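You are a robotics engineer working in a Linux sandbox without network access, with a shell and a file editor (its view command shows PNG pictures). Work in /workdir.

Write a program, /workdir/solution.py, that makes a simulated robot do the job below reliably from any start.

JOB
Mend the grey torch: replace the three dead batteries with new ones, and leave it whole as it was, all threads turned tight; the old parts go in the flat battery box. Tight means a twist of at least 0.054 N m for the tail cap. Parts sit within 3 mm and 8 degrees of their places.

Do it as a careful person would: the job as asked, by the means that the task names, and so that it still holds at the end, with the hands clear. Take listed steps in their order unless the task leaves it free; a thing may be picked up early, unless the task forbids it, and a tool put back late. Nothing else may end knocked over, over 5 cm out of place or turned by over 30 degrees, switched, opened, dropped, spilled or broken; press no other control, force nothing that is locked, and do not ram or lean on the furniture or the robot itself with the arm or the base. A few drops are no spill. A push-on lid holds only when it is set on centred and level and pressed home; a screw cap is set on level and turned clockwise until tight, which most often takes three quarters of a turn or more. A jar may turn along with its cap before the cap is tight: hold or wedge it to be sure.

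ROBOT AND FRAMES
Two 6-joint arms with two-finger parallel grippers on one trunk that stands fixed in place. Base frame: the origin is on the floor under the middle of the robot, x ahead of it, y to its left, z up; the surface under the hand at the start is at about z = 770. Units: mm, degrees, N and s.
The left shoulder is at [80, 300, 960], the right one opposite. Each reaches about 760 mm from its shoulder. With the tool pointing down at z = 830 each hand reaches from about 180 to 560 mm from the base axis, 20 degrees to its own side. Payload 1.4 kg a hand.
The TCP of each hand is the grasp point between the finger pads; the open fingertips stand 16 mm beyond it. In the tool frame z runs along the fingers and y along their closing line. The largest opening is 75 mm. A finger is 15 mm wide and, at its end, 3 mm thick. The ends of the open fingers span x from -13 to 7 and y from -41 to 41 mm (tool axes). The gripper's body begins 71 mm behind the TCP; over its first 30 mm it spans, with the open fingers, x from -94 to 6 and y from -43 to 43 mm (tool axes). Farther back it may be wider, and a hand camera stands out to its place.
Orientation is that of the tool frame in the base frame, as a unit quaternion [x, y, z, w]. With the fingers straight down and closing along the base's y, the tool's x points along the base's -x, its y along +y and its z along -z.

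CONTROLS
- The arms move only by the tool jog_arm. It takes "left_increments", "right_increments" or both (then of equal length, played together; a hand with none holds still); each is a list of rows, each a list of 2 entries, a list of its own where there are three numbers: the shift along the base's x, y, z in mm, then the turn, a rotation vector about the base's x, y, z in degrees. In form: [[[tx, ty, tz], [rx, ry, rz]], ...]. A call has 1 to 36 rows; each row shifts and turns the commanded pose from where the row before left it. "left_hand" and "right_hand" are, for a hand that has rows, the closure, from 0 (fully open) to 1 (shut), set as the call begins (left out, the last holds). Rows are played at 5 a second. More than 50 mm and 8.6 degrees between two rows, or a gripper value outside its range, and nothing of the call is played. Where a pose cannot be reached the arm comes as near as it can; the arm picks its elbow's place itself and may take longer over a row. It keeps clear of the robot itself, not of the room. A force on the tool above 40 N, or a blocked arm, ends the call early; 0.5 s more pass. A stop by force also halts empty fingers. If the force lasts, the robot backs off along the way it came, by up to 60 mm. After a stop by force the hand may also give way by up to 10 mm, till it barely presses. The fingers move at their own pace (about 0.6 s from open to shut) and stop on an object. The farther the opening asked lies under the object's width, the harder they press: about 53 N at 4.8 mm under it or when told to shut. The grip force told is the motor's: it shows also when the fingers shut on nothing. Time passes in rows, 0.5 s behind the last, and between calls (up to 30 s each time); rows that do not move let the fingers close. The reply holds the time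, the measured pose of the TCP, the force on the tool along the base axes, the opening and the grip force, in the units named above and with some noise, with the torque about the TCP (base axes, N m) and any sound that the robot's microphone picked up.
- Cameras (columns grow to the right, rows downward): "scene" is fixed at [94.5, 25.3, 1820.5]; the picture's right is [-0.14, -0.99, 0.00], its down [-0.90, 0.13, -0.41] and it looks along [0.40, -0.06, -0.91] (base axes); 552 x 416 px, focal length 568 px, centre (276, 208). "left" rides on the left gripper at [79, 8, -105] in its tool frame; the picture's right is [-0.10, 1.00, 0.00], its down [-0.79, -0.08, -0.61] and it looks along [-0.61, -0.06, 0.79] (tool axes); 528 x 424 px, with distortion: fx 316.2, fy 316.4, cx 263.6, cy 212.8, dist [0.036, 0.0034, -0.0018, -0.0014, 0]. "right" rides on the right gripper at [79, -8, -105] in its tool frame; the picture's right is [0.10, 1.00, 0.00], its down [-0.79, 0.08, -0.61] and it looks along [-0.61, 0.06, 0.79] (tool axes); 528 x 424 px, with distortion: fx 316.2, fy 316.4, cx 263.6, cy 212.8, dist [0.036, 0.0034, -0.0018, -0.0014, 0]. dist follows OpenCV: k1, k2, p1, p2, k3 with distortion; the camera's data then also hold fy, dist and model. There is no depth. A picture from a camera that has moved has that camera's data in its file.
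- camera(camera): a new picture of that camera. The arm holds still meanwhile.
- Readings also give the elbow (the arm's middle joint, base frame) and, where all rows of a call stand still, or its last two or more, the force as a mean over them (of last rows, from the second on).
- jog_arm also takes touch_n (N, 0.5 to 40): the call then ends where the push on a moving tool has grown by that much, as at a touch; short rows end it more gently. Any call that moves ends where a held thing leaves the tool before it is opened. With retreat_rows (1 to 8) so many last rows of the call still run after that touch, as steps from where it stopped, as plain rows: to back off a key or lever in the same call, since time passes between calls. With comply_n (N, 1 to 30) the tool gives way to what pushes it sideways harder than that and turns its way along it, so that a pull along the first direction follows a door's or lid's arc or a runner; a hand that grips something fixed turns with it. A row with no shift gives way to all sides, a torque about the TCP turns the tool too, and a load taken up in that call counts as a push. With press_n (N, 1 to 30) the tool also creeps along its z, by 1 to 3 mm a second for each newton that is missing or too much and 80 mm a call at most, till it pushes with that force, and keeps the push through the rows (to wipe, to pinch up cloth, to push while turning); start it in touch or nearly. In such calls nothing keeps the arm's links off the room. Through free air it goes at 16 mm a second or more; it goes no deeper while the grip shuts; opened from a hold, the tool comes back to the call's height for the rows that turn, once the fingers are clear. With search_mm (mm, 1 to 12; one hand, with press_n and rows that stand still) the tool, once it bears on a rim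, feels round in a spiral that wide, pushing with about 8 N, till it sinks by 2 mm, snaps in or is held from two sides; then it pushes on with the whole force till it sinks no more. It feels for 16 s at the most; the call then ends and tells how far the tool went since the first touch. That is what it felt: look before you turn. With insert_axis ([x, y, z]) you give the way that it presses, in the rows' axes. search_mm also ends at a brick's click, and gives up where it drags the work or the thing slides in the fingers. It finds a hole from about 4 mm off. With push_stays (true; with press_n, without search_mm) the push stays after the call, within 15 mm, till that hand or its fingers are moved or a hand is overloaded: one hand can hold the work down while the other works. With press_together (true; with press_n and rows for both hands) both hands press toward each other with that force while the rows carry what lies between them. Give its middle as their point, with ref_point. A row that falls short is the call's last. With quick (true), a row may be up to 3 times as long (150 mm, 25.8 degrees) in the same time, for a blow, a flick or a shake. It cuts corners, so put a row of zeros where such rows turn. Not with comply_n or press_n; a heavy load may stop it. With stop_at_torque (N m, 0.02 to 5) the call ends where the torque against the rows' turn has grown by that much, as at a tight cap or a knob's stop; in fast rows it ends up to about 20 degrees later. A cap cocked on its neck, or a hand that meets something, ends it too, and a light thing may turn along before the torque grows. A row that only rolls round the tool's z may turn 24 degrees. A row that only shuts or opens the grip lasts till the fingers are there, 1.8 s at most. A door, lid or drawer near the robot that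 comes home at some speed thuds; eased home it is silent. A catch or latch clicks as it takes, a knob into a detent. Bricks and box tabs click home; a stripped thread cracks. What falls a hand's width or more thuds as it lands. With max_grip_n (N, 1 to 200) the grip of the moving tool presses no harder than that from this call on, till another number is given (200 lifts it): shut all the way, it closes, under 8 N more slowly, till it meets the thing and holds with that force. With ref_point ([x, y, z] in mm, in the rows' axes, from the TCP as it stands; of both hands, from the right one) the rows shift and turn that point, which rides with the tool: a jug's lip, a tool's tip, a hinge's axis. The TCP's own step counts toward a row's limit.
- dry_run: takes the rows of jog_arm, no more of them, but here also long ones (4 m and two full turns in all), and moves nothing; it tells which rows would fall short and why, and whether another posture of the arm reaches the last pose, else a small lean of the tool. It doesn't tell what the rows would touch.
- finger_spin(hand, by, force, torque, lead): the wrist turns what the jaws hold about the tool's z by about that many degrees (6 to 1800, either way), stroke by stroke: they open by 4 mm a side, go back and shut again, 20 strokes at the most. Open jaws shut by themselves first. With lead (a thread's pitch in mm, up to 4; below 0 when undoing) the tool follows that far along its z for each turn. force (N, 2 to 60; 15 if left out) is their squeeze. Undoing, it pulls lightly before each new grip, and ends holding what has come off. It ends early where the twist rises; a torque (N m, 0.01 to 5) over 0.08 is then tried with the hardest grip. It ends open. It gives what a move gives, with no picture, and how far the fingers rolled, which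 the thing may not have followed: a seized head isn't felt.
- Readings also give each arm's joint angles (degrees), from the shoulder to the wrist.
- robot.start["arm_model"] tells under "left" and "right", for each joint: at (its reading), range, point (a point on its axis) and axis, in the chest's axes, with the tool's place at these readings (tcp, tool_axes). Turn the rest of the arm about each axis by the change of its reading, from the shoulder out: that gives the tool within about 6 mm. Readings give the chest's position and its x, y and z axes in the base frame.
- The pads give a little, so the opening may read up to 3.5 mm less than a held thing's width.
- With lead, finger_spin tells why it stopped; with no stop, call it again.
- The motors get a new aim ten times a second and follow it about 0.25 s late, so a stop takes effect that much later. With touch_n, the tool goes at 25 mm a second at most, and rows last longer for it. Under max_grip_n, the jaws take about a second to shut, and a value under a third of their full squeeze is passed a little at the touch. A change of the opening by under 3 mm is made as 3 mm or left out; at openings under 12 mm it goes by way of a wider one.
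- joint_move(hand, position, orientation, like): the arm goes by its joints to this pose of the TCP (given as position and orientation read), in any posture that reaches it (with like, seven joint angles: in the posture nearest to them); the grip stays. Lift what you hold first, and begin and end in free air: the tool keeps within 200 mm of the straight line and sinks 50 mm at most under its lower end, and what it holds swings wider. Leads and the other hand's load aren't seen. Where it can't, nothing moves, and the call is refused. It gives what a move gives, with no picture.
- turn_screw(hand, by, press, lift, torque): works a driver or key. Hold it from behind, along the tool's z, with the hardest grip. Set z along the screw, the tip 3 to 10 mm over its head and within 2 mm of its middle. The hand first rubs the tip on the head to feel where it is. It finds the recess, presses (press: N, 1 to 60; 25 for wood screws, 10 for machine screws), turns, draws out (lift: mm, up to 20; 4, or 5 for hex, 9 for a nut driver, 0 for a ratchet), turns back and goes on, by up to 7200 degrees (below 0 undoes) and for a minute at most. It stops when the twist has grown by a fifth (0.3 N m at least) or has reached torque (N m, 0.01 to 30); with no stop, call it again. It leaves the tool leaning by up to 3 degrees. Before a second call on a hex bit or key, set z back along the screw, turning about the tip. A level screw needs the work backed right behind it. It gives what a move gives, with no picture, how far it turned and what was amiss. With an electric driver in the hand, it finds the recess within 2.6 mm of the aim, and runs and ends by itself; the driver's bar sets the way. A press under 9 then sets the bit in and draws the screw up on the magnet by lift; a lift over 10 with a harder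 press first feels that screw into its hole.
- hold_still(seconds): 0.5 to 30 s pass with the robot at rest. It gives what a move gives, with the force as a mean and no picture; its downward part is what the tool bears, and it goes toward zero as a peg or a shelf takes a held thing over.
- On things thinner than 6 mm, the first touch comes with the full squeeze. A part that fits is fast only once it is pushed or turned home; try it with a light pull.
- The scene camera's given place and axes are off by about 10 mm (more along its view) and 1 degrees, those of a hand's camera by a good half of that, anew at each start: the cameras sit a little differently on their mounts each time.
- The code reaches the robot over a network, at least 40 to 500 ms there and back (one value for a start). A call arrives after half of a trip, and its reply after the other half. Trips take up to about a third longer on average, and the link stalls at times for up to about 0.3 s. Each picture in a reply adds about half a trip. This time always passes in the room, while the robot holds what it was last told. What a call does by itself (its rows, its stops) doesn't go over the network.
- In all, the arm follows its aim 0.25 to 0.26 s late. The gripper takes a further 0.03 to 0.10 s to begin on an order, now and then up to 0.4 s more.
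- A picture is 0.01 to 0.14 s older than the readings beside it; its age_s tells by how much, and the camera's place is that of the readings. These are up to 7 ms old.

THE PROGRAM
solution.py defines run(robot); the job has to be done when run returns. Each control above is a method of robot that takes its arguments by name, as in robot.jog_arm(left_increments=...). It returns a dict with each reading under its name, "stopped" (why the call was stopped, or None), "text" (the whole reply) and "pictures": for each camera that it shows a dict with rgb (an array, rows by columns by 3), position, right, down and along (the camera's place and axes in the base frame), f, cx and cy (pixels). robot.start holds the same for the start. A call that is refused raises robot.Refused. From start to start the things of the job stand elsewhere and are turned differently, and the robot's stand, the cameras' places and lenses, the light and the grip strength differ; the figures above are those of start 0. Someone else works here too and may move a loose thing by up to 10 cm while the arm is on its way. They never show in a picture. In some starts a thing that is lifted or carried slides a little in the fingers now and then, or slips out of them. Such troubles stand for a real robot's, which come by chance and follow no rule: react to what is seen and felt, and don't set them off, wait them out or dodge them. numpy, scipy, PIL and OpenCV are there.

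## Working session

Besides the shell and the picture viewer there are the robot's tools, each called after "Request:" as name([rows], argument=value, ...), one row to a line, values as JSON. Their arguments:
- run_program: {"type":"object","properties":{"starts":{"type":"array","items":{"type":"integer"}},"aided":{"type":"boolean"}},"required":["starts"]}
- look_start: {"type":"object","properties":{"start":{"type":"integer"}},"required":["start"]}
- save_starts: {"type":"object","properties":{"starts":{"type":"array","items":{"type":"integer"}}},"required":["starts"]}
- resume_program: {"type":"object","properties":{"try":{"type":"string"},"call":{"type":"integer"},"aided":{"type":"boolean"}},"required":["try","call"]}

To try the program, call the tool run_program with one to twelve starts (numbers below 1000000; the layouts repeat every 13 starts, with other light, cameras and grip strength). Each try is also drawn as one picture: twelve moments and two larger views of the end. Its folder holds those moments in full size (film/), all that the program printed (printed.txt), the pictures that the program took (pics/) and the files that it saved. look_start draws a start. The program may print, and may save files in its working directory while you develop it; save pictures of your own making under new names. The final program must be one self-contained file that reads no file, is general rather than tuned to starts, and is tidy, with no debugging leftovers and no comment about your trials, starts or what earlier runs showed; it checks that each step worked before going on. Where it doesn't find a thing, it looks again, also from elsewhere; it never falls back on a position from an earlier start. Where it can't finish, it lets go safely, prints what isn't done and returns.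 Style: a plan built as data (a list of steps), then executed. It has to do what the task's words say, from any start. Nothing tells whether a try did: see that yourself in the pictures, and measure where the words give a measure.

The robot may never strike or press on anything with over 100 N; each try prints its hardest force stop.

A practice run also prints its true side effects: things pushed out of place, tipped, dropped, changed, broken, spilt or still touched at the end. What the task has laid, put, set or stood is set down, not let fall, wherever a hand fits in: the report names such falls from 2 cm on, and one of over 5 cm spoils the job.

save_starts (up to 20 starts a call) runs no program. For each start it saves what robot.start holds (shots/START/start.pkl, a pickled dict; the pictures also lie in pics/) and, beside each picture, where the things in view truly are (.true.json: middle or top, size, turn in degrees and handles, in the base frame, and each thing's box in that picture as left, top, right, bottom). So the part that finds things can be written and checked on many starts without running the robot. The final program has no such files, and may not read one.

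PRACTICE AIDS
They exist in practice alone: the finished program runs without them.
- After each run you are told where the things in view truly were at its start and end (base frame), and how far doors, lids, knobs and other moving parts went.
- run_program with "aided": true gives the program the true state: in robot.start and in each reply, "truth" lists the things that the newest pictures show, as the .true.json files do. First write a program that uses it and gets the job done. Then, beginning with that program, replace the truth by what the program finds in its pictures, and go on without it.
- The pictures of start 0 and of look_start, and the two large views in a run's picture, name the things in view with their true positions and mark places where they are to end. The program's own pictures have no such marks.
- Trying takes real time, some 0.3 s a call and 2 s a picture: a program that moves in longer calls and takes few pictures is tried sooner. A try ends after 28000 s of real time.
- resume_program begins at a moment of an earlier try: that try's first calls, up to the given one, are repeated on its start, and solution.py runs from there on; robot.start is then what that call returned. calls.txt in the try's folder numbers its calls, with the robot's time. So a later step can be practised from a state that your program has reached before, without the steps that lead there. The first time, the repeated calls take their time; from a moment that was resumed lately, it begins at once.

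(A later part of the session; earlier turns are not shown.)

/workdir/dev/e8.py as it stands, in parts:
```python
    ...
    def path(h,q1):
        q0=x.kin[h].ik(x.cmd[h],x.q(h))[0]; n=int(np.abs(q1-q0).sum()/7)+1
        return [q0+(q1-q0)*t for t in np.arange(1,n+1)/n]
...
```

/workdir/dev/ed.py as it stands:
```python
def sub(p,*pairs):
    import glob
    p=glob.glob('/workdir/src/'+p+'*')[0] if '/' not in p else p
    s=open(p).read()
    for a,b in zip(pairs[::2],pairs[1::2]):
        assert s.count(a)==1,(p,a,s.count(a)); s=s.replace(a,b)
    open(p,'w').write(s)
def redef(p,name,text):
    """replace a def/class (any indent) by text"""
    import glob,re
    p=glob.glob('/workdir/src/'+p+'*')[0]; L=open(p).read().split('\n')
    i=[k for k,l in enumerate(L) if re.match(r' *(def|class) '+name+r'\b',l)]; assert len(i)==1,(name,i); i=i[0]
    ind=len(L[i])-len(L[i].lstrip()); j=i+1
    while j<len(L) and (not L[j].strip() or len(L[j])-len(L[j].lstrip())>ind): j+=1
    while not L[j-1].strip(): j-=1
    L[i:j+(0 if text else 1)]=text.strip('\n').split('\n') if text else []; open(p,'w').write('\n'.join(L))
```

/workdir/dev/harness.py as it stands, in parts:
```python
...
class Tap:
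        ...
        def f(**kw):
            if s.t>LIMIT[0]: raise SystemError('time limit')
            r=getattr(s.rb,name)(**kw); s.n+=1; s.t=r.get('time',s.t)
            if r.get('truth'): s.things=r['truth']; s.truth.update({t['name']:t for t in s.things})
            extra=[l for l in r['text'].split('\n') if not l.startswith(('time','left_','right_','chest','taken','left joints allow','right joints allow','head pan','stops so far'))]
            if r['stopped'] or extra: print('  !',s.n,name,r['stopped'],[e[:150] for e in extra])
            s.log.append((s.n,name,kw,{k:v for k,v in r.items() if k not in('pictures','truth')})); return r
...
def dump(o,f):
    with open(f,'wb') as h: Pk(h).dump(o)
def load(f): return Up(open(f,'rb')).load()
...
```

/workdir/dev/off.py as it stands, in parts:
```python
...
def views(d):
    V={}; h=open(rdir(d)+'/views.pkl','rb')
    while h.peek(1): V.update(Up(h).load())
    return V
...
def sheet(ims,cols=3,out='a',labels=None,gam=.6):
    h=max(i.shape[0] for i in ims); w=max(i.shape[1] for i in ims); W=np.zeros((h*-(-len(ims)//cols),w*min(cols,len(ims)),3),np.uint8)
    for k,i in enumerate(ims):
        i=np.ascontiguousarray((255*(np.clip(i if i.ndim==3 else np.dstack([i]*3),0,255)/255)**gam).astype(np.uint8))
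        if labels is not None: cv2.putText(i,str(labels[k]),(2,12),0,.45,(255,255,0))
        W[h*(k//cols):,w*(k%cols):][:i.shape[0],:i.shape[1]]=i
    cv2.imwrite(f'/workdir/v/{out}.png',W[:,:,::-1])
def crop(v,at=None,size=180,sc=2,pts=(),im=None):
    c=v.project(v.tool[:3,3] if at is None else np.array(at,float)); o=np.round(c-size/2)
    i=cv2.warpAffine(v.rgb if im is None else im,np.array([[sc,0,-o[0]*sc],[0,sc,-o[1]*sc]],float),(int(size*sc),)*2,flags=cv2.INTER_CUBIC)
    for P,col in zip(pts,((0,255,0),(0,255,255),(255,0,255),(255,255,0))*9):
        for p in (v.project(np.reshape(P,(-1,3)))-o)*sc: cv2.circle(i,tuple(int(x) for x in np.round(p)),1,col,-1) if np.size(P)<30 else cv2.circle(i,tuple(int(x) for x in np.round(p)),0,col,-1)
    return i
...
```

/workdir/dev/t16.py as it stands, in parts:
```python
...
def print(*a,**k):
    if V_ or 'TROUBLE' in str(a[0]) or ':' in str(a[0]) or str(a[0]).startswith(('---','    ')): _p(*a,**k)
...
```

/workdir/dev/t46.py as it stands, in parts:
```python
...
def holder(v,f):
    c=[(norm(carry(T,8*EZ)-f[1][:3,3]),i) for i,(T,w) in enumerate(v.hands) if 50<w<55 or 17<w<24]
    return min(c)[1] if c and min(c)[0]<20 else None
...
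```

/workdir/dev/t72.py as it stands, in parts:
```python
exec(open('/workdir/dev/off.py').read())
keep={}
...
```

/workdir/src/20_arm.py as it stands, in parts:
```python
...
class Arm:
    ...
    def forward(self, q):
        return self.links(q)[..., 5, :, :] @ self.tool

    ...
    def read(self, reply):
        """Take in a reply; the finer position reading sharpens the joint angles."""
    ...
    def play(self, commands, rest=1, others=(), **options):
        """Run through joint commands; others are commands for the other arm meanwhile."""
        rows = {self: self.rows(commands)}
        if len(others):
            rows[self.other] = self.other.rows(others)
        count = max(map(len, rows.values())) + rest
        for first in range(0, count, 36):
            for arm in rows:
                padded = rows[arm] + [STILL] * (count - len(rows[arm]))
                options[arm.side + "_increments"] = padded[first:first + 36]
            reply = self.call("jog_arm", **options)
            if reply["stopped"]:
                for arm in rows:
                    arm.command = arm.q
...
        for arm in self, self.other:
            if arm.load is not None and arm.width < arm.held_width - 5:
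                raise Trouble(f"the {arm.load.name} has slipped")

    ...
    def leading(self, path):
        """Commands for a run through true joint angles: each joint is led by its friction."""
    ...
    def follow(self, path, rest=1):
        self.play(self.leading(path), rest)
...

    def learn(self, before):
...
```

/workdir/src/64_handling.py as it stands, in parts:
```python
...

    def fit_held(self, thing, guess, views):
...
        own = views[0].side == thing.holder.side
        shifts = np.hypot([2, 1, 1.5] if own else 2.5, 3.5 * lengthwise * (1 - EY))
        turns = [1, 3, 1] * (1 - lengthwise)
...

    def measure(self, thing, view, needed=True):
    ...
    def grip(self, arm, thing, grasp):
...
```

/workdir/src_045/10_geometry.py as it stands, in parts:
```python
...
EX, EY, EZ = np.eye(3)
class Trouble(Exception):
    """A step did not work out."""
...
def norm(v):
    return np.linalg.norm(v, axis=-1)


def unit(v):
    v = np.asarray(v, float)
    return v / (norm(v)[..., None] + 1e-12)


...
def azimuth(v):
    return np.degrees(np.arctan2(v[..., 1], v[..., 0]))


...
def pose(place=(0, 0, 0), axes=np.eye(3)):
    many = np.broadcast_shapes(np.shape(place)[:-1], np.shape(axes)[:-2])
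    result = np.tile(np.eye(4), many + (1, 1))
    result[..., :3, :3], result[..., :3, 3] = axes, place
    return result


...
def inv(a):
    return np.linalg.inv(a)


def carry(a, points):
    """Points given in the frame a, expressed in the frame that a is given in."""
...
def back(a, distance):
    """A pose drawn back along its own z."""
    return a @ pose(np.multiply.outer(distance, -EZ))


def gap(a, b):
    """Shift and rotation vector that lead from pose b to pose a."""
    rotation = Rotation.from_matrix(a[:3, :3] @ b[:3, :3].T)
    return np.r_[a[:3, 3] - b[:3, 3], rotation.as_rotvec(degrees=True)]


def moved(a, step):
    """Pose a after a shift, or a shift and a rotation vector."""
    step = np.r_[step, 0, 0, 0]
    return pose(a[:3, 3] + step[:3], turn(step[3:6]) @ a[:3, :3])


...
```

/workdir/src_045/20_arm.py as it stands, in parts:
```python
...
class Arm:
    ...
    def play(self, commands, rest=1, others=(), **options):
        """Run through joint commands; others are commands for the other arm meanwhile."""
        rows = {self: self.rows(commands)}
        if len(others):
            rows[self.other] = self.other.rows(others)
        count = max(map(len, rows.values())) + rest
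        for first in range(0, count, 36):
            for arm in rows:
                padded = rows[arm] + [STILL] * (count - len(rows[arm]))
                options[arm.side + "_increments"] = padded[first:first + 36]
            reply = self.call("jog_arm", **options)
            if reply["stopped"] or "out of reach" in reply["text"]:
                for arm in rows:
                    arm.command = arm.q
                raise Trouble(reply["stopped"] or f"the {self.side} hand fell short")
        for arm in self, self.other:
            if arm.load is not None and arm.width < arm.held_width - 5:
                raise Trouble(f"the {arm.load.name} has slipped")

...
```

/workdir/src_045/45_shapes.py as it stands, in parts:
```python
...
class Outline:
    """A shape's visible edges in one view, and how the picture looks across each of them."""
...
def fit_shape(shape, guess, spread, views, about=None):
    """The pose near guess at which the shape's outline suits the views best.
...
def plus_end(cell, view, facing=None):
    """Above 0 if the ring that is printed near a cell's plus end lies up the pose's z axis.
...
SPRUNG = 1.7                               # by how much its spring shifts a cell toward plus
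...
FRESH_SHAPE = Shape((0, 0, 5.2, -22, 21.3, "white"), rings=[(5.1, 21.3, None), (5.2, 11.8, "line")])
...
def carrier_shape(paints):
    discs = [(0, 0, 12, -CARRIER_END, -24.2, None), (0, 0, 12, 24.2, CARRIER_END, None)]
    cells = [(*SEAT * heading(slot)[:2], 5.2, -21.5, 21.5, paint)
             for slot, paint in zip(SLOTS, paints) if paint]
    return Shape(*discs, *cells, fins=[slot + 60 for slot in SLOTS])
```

```bash
cd /workdir; cat > /tmp/ed6.py <<'EOF'
import sys
sys.path.insert(0,'/workdir/dev')
from ed import *
redef('64','fit_held','''    def fit_held(self, thing, guess, views):
        """One picture tells the distance poorly, so the likeliest place on the ray is taken."""
        lengthwise, tool = np.abs(thing.grip[:3, 2]), thing.holder.at
        own = views[0].side == thing.holder.side
        shifts = np.hypot([2, 1, 1.5] if own else 2.5, 3.5 * lengthwise * (1 - EY))
        turns = [1, 3, 1] * (1 - lengthwise)
        where, strength = fit_shape(thing.shape, guess, np.r_[shifts, turns], views, back(tool, -8))
        ray = unit(where[:3, 3] - views[0].camera[:3, 3])
        way, miss = np.array([ray, (where - guess)[:3, 3]]) @ tool[:3, :3] / shifts
        return moved(where, -ray * (way @ miss) / (way @ way)), strength
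''')
sub('20','''            if reply["stopped"] or "out of reach" in reply["text"]:
                for arm in rows:
                    arm.command = arm.q
                raise Trouble(reply["stopped"] or f"the {self.side} hand fell short")
''','''            if reply["stopped"]:
                for arm in rows:
                    arm.command = arm.q
                raise Trouble(reply["stopped"])
''','''        self.play(self.leading(path), rest)
''','''        self.play(self.leading(path), rest)
        if norm(gap(self.forward(self.command), self.forward(self.q))) > 30:
            raise Trouble(f"the {self.side} hand fell short")
''')
EOF
python3 /tmp/ed6.py; for s in 22 28 30 34; do echo "--- $s"; sed -n '/mark.*put in new cell 3/,/mark.*put the carrier back/p' runs/046_start$s/log.txt | grep -e sunk -e both -e 'choose put in' | cut -c1-170; done
```

```text
--- 22
  choose put in the carrier [374.42 -57.13 885.8  -25.83  47.68  -5.14 -61.86   1.  ] 1.88
  both [ 0.6 -1.8 15.1] [-0.4 -3.6 15.1] [-1.6  3.6 17.4] [-4.9  3.5 15.4]
  sunk 916 [-1.15  5.28 -5.14] 3.178044628188331
  choose put in the carrier [283.64 -96.27 899.26 -28.67  35.    -1.79 -65.47   0.77] 1.49
  both [ 0.3 -3.1 16.5] [-0.3 -5.1 16. ] [-0.6  4.7 18.1] [-4.8  4.6 16.3]
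  sunk 942 [-3.72  6.86 -4.99] 5.978892264942051
  choose put in the carrier [ 323.89 -119.34  919.03  -16.84   36.53  -11.94  -67.58    0.15] 1.61
  both [ 0.9 -3.1 14.5] [-1.4  0.7 14.8] [-0.8 -0.7 12.9] [ 0.1 -0.9 14.2]
  sunk 974 [  0.6    0.36 -22.78] 0.4099163771367226
--- 28
  choose put in the carrier [335.43  25.07 868.26  -8.13  50.62  -5.01 -67.81   0.55] 1.91
  both [-2.2 -1.8 16.8] [ 1.1  0.  16.2] [ 1.9  5.9 17.4] [ 2.7  1.8 17.4]
  sunk 924 [-0.89  4.84 -1.14] 3.5788837952928447
  choose put in the carrier [321.72 109.3  850.47 -27.83  39.02  19.6  -44.01   0.38] 1.02
  both [-2.4 -0.1 14.9] [-2.7 -0.1 15. ] [ 1.7  5.  15.7] [ 1.8  3.7 15.4]
  sunk 950 [  0.36   1.63 -19.35] 1.0603822583580738
--- 30
  choose put in the carrier [372.54 -51.23 853.08  80.39  49.46  27.86 -73.82   0.35] 1.76
  both [ 3.2  1.3 15.6] [ 3.6  1.3 16. ] [ 6.   3.4 14.3] [ 5.9  3.2 15.3]
  sunk 1058 [-3.41  0.89 -5.65] 1.935154909951018
  choose put in the carrier [398.15 -26.14 862.83  90.59  43.88  15.46 -74.84   0.66] 1.06
  both [ 1.9  2.2 16.4] [ 1.   2.7 16.3] [ 1.9  2.1 13. ] [ 0.8  3.1 15.1]
  sunk 1085 [-4.38 -1.75 -2.58] 1.9021803599370741
  choose put in the carrier [ 339.85   -1.02  875.76 -174.78   40.49  -60.87   77.39    0.08] 1.8
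  both [ 0.6 -2.9 16.8] [ 0.3 -0.4 15.9] [-0.2 -6.2 17.7] [ 0.6 -6.8 16.7]
  sunk 1111 [-2.18 -1.03 -7.95] 1.6888679502080066
  choose put in the carrier [346.83 -10.57 874.28  -8.51  36.8  -14.21 -73.54   0.38] 2.14
  both [ 2.2  1.4 16.4] [ 1.9 -1.7 16.1] [ 0.8  0.3 16.9] [ 2.1 -0.8 16.2]
  sunk 1144 [-1.21  3.57 -0.07] 2.8125902457315832
  choose put in the carrier [338.36  71.46 892.85 -61.89  50.85  37.07 -24.68   0.54] 1.54
  both [ 1.4  2.  17.4] [ 1.5  2.  17.2] [ 1.6  5.2 19.1] [ 2.3  4.2 17.9]
  sunk 1172 [-0.56  0.07 -0.06] 4.847836672267585
  choose put in the carrier [417.57  30.53 850.01 -94.67  42.35  62.01   2.26   0.55] 1.05
  both [ 1.8  0.9 16.6] [ 2.4 -1.7 16.4] [ 4.1 -1.1 19.2] [ 3.2 -0.6 17.8]
  sunk 1199 [ 0.1 -1.7  0.6] 3.059810504538123
--- 34
  choose put in the carrier [ 332.29 -111.3   884.53  -43.85   59.08    3.58  -54.22    0.48] 2.16
  both [-1.5  3.1 17.3] [-2.   3.9 18.5] [-2.4  6.8 22.1] [-3.3  6.  20.4]
  sunk 877 [ 0.51 -1.79 -4.05] 4.474591096214395
  choose put in the carrier [381.43  20.14 850.   -55.09  46.43  34.35 -30.53   1.  ] 1.04
  both [ 1.   1.3 16.4] [ 0.6  2.2 16.5] [ 0.8  2.5 18.1] [ 0.8  2.4 17.3]
  sunk 904 [ 0.7  -2.79 -6.22] 2.217906292976589
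  choose put in the carrier [357.18 -14.82 870.59 -20.41  56.56  -4.55 -67.75   0.88] 1.3
  both [-2.4 -0.  14.5] [-1.3 -3.1 15.3] [ 0.2 -1.5 15.1] [-2.1 -1.9 15.6]
  sunk 938 [  1.41  -1.82 -17.03] 0.19643301669798885
```

```bash
cd /workdir && cat > dev/t72.py <<'EOF'
exec(open('/workdir/dev/off.py').read())
keep={}
for s in [22,28,30,34]:
    V=views(f'046_start{s}')
    for n,v in sorted(V.items()):
        if 'insert_carrier' in v.tag or 'start_thread' in v.tag: keep[s,n]=v
dump(keep,'/workdir/dev/ins046.pkl')
ks=[k for k in keep if k[0]==30 and 1035<k[1]<1090]; ims=[]
for k in ks:
    v=keep[k]; F=getattr(v,'fits',[]); c=[w for sh,w in v.loads if sh.fins][0]
    ims.append(crop(v,carry(c,-25*EZ) if 'check_grip' not in v.tag else None,200,1.6,[Outline(f[0],f[2],v,2).points for f in F]))
sheet(ims,5,labels=[f'{k[1]}{keep[k].side[0]}' for k in ks])
EOF
python3 dev/t72.py
```

```text
(no output)
```

View /workdir/v/a.png

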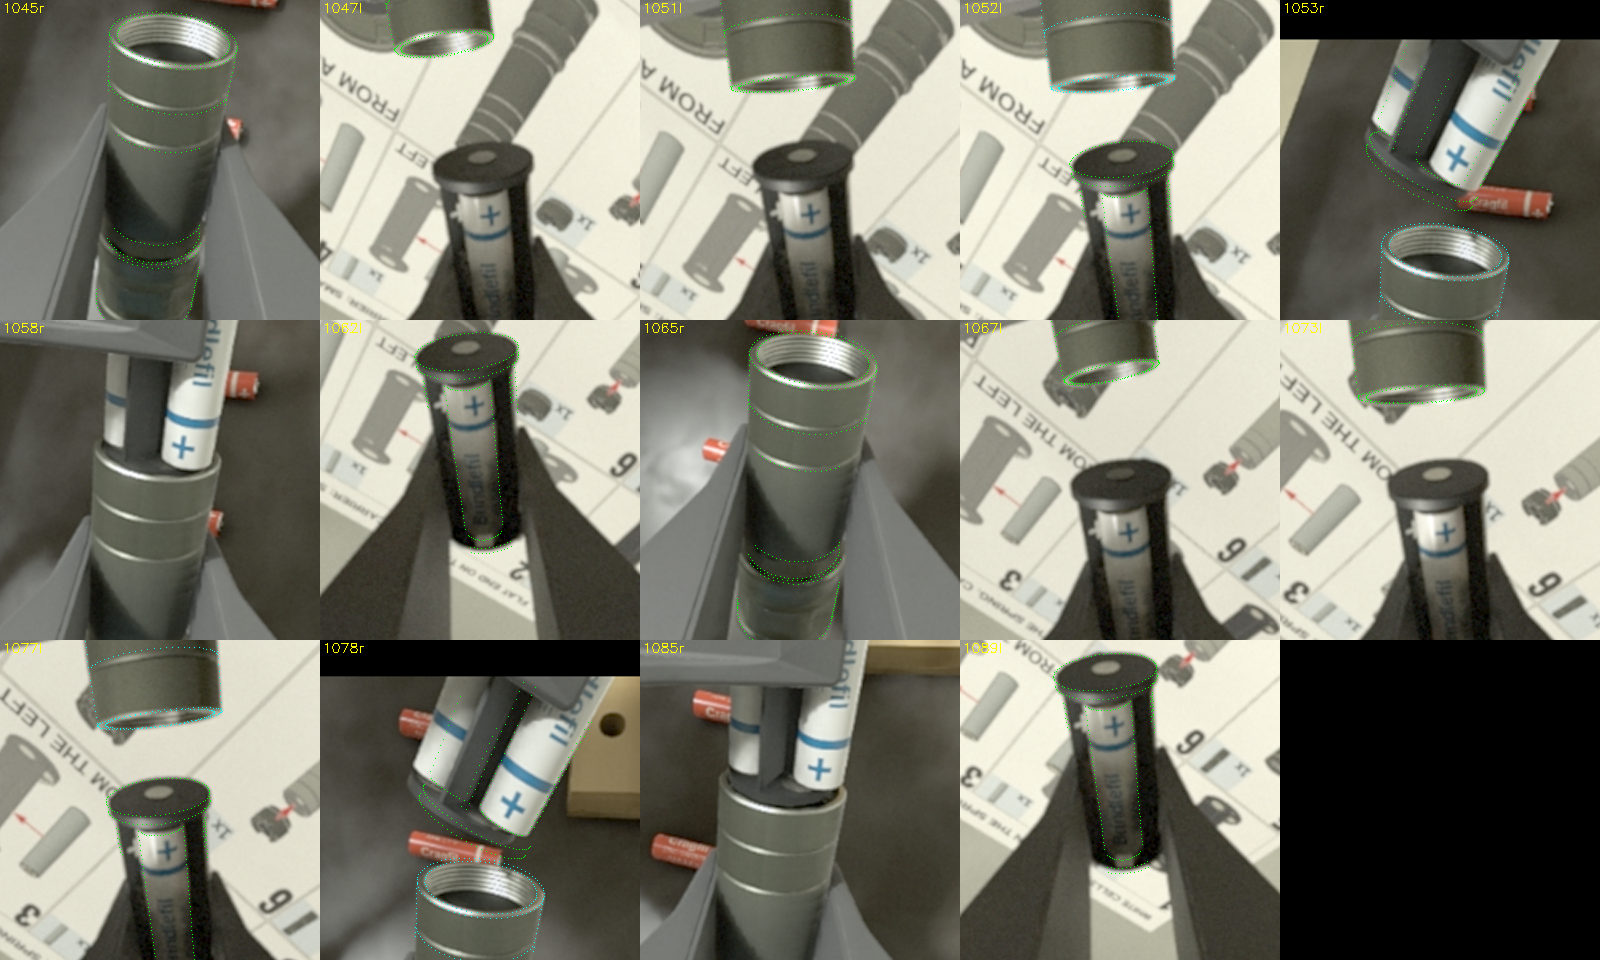

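```bash
cd /workdir; sed -n '/^class Shape/,/^def fit_shape/p' src/45_shapes.py; sed -n '/^def plus_end/,/^def cross_section/p' src/45_shapes.py
```

```text
class Shape:
    """A thing made of rods along its z axis: (x, y, radius, lower end, upper end, paint).
    Rings (radius, height, paint) are marks on it, and fins are given by their azimuth."""

    def __init__(self, *rods, rings=(), fins=()):
        self.rods, self.rings, self.fins = rods, rings, fins
        self.radius = max(rod[2] for rod in rods)
        self.low, self.high = min(rod[3] for rod in rods), max(rod[4] for rod in rods)
        inset = min(0.7 * self.radius, (self.high - self.low) / 2)
        self.balls = grid([0], [0], np.linspace(self.low + inset, self.high - inset, 4),
                          [self.radius])

    def holds(self, points):
        inside = np.zeros(points.shape[:-1], bool)
        for x, y, radius, low, high, _ in self.rods:
            inside |= ((norm(points[..., :2] - (x, y)) < radius - 0.2)
                       & (points[..., 2] > low + 0.1) & (points[..., 2] < high - 0.1))
        for fin in self.fins:
            local = points @ turn(EZ * fin) - FIN[0] / 2 * EX
            inside |= (np.abs(local) < FIN / 2 - 0.05).all(-1)
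        return inside

    def edges(self, eye):
        """Short pieces of the outline as seen from eye: points, outward ways and paint."""
        def along(low, high):
            return np.linspace(low + 0.5, high - 0.5, 6 * round((high - low) / 7))[:, None] * EZ

        result = []
        for x, y, radius, low, high, paint in self.rods:
            middle = np.array([x, y, 0])
            facing = azimuth(eye - middle)
            half = np.degrees(np.arccos(min(1, radius / norm((eye - middle)[:2]))))
            for way in heading(facing - half), heading(facing + half):
                result += pieces(middle + radius * way + along(low, high), way, paint)
            ways = heading(facing + (np.linspace(-60, 60, 18) if radius < 6 else np.r_[0:360:5]))
            for end, way in (low, -EZ), (high, EZ):
                result += pieces(middle + radius * ways + end * EZ, way, paint)
        for radius, height, paint in self.rings:
            ways = heading(np.r_[0:360:5 if radius > 6 else 10])
            result += pieces(radius * ways + height * EZ, ways, paint)
        for fin, side in itertools.product(self.fins, (-1, 1)):
            way = side * heading(fin + 90)
            result += pieces(FIN[0] * heading(fin) + FIN[1] / 2 * way + along(-22, 22), way, None)
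        return result


class Outline:
    """A shape's visible edges in one view, and how the picture looks across each of them."""

    def __init__(self, shape, where, view, reach):
        eye = carry(inv(where), view.camera[:3, 3])
        points, outward, paints = map(np.array, zip(*shape.edges(eye)))
        ends = points[:, [0, 2, 5], None]
        sight = ends + unit(eye - ends) * np.r_[0.6:25:0.6, 25:100:2][:, None]
        hidden = shape.holds(sight) | in_the_way(carry(where, sight), view, shape)
        pixels = view.project(carry(where, points))
        seen = ~hidden.any((1, 2)) & (sample(view.free, pixels) > 0).all(1)
        self.view, self.points, pixels = view, carry(where, points[seen]), pixels[seen]
        normals = unit(pixels[:, -1] - pixels[:, 0])[:, ::-1] * [1, -1]
        beyond = view.project(carry(where, points[seen, 2] + outward[seen])) - pixels[:, 2]
        self.normals = normals * np.where((beyond * normals).sum(1) < 0, -1, 1)[:, None]
        steps = np.arange(-4 * reach - 4, 4 * reach + 5) / 4
        across = pixels[:, :, None] + steps[:, None] * self.normals[:, None, None]
        colours = sample(np.exp(view.tone - view.ground), across).mean(1)
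        level = gaussian_filter1d(colours.mean(2), 20)[:, 4:-4, None]
        drop = (colours[:, :-8] - colours[:, 8:]) / level
        contrast = norm(drop) / 0.2 + (paints[seen] == "olive")[:, None] * np.clip(
            drop @ [-25, 25, 0], 0, 1)
        for paint, weights in PAINTS.items():
            contrast = np.where((paints[seen] == paint)[:, None], np.maximum(drop @ weights, 0),
                                contrast)
        ridge = -gaussian_filter1d(drop.sum(2), 2, order=1) * 20
        self.scores = np.log1p(np.where((paints[seen] == "line")[:, None], np.maximum(ridge, 0),
                                        contrast))

    def slopes(self, about):
        """By how many pixels each piece moves for a step along and about the axes of a pose."""
        middles = self.points.mean(1)
        nudges = np.array([about @ moved(np.eye(4), step) @ inv(about) for step in np.eye(6) / 10])
        shifts = self.view.project(carry(nudges, middles)) - self.view.project(middles)
        return 10 * (shifts * self.normals).sum(2)


def fit_shape(shape, guess, spread, views, about=None):
def plus_end(cell, view, facing=None):
    """Above 0 if the ring that is printed near a cell's plus end lies up the pose's z axis.
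    facing is the azimuth of the side to be looked at, if not the one toward the camera."""
    if facing is None:
        facing = azimuth(carry(inv(cell), view.camera[:3, 3]))
    heights = np.outer([1, -1], np.arange(8, 15.5, 0.5))[..., None] + [-2.5, 0, 2.5]
    skin = 5.2 * heading(facing + np.arange(-36, 37, 6)) + heights[..., None, None] * EZ
    green = sample(view.tone[..., 1], view.project(carry(cell, skin)))
    steps = green[:, :, 1:2] - green[:, :, ::2]
    ring = np.percentile([steps.min(2), -steps.max(2)], 20, axis=-1).max((0, 2))
    print("  ring", ring)  #D
    return ring[0] - ring[1]


def cross_section(shape, turns, distance):
```

```bash
cd /workdir && python3 - <<'EOF'
exec(open('/workdir/dev/off.py').read())
K=load('/workdir/dev/seat046.pkl')
ks=[k for k,v in K.items() if v.tag.endswith('stands_proud')]
ks=[k for k in ks if k[0] in (16,19,24,26,27,28)]
print(len(ks))
sheet([crop(K[k],carry(K[k].tool,[2,0,7]),170,1.5) for k in ks],6,labels=ks)
EOF
```

```text
28
```

View /workdir/v/a.png

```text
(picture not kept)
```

```bash
cd /workdir; cat > dev/t73.py <<'EOF'
exec(open('/workdir/dev/off.py').read())
K=load('/workdir/dev/seat046.pkl'); _p=print
def print(*a): pass
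ims=[];L=[]
for k,v in K.items():
    if not v.tag.endswith('stands_proud') or len(v.fits)<2: continue
    (cs,cg,cw,cst),(_,g,w0,s0)=v.fits; e=0 if 'press_home' in v.tag else 2
    seat=g@inv(pose([e,0,SPRUNG])); v.hands=[]; v.loads=[(carrier_shape([None]*3),cw)]
    w,st=fit_shape(FRESH_SHAPE,seat@pose([1,0,SPRUNG]),[3,.5,1.5,.5,6,0],[v],seat)
    pr=carry(inv(seat)@w,[-20*EZ,20*EZ])[:,0]; ring=plus_end(w,v,azimuth(carry(inv(w),v.camera[:3,3]))*.7)
    _p(k,'home' if e==0 else 'held',pr.round(1),round(st,2),round(ring,2),round(cst,2),end=' | ' if e else '\n')
EOF
python3 dev/t73.py
```

```text
(16, 399) held [0.7 2.9] 1.14 0.71 0.53 | (16, 412) home [-0.2 -0.1] 1.68 0.68 0.87
(19, 401) held [1.1 0.3] 0.47 0.37 0.64 | (19, 416) home [0.6 0.5] 0.91 0.34 0.63
(19, 598) held [-0.8 -1.1] 1.2 0.55 0.36 | (22, 418) held [0.6 2.2] 1.2 0.45 0.73 | (22, 434) home [0.2 0.2] 1.76 0.71 0.82
(22, 621) held [1.3 2.6] 1.01 0.64 0.74 | (22, 637) home [0.2 0.4] 1.59 0.68 0.51
(22, 825) held [1.2 1.3] 0.8 0.78 0.63 | (22, 839) home [-0.4  0.4] 1.01 0.77 0.64
(24, 415) held [-1.7 -1.1] 1.28 0.71 0.74 | (24, 430) home [-0.2 -0.2] 1.59 0.41 0.77
(24, 629) held [-4.7 -5.8] 0.29 0.03 0.59 | (24, 809) held [4.4 7.2] 0.7 0.73 0.73 | (24, 815) held [-0.3  4.6] 0.93 0.83 0.37 | (24, 874) held [2.  7.1] 0.78 0.85 0.73 | (24, 880) held [2.6 7.2] 0.8 0.82 0.63 | (26, 429) held [ 0.7 -0.3] 0.37 0.78 0.76 | (26, 451) home [-1.2 -1.2] 0.48 0.73 0.64
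(26, 665) held [1.1 1.7] 0.82 0.26 0.62 | (27, 414) held [-0.8  0.2] 0.87 0.46 0.56 | (27, 429) home [-0.2  0.2] 1.55 0.35 0.58
(27, 601) held [-1.9 -0.7] 0.97 0.6 0.4 | (28, 429) held [1.1 0.9] 0.84 0.84 0.58 | (28, 447) home [-0.2  0.9] 1.4 0.8 0.6
(28, 628) held [0.6 0.7] 0.9 0.48 0.83 | (28, 634) held [-2.1 -2. ] 0.58 0.55 0.35 | (28, 648) home [-0.1  0.1] 1.81 0.82 0.86
(28, 846) held [-0.9 -0.3] 0.95 0.75 0.48 | (28, 863) home [0.2 0.3] 1.76 0.77 0.56
(30, 505) held [-0.7 -0.4] 1.11 0.43 0.49 | (30, 518) home [0.2 0. ] 1.71 0.45 0.7
(30, 714) held [-0.2  1.3] 1.0 0.7 0.59 | (30, 728) home [-1.8  0.4] 0.98 0.73 0.62
(30, 985) held [1.2 2.3] 1.17 0.75 0.73 | (30, 1001) home [0.2 0.5] 1.68 0.75 0.89
(34, 414) held [-2.8 -1.9] 1.02 0.82 0.6 | (34, 431) home [-0.2  0.1] 1.48 0.83 0.94
(34, 589) held [1.8 0.9] 1.18 0.7 0.67 | (34, 602) home [0.5 0.1] 1.52 0.81 0.79
(34, 806) held [-1.2  0.4] 0.91 0.33 0.83 | (34, 819) home [ 0.7 -0.5] 0.96 0.32 0.94
```

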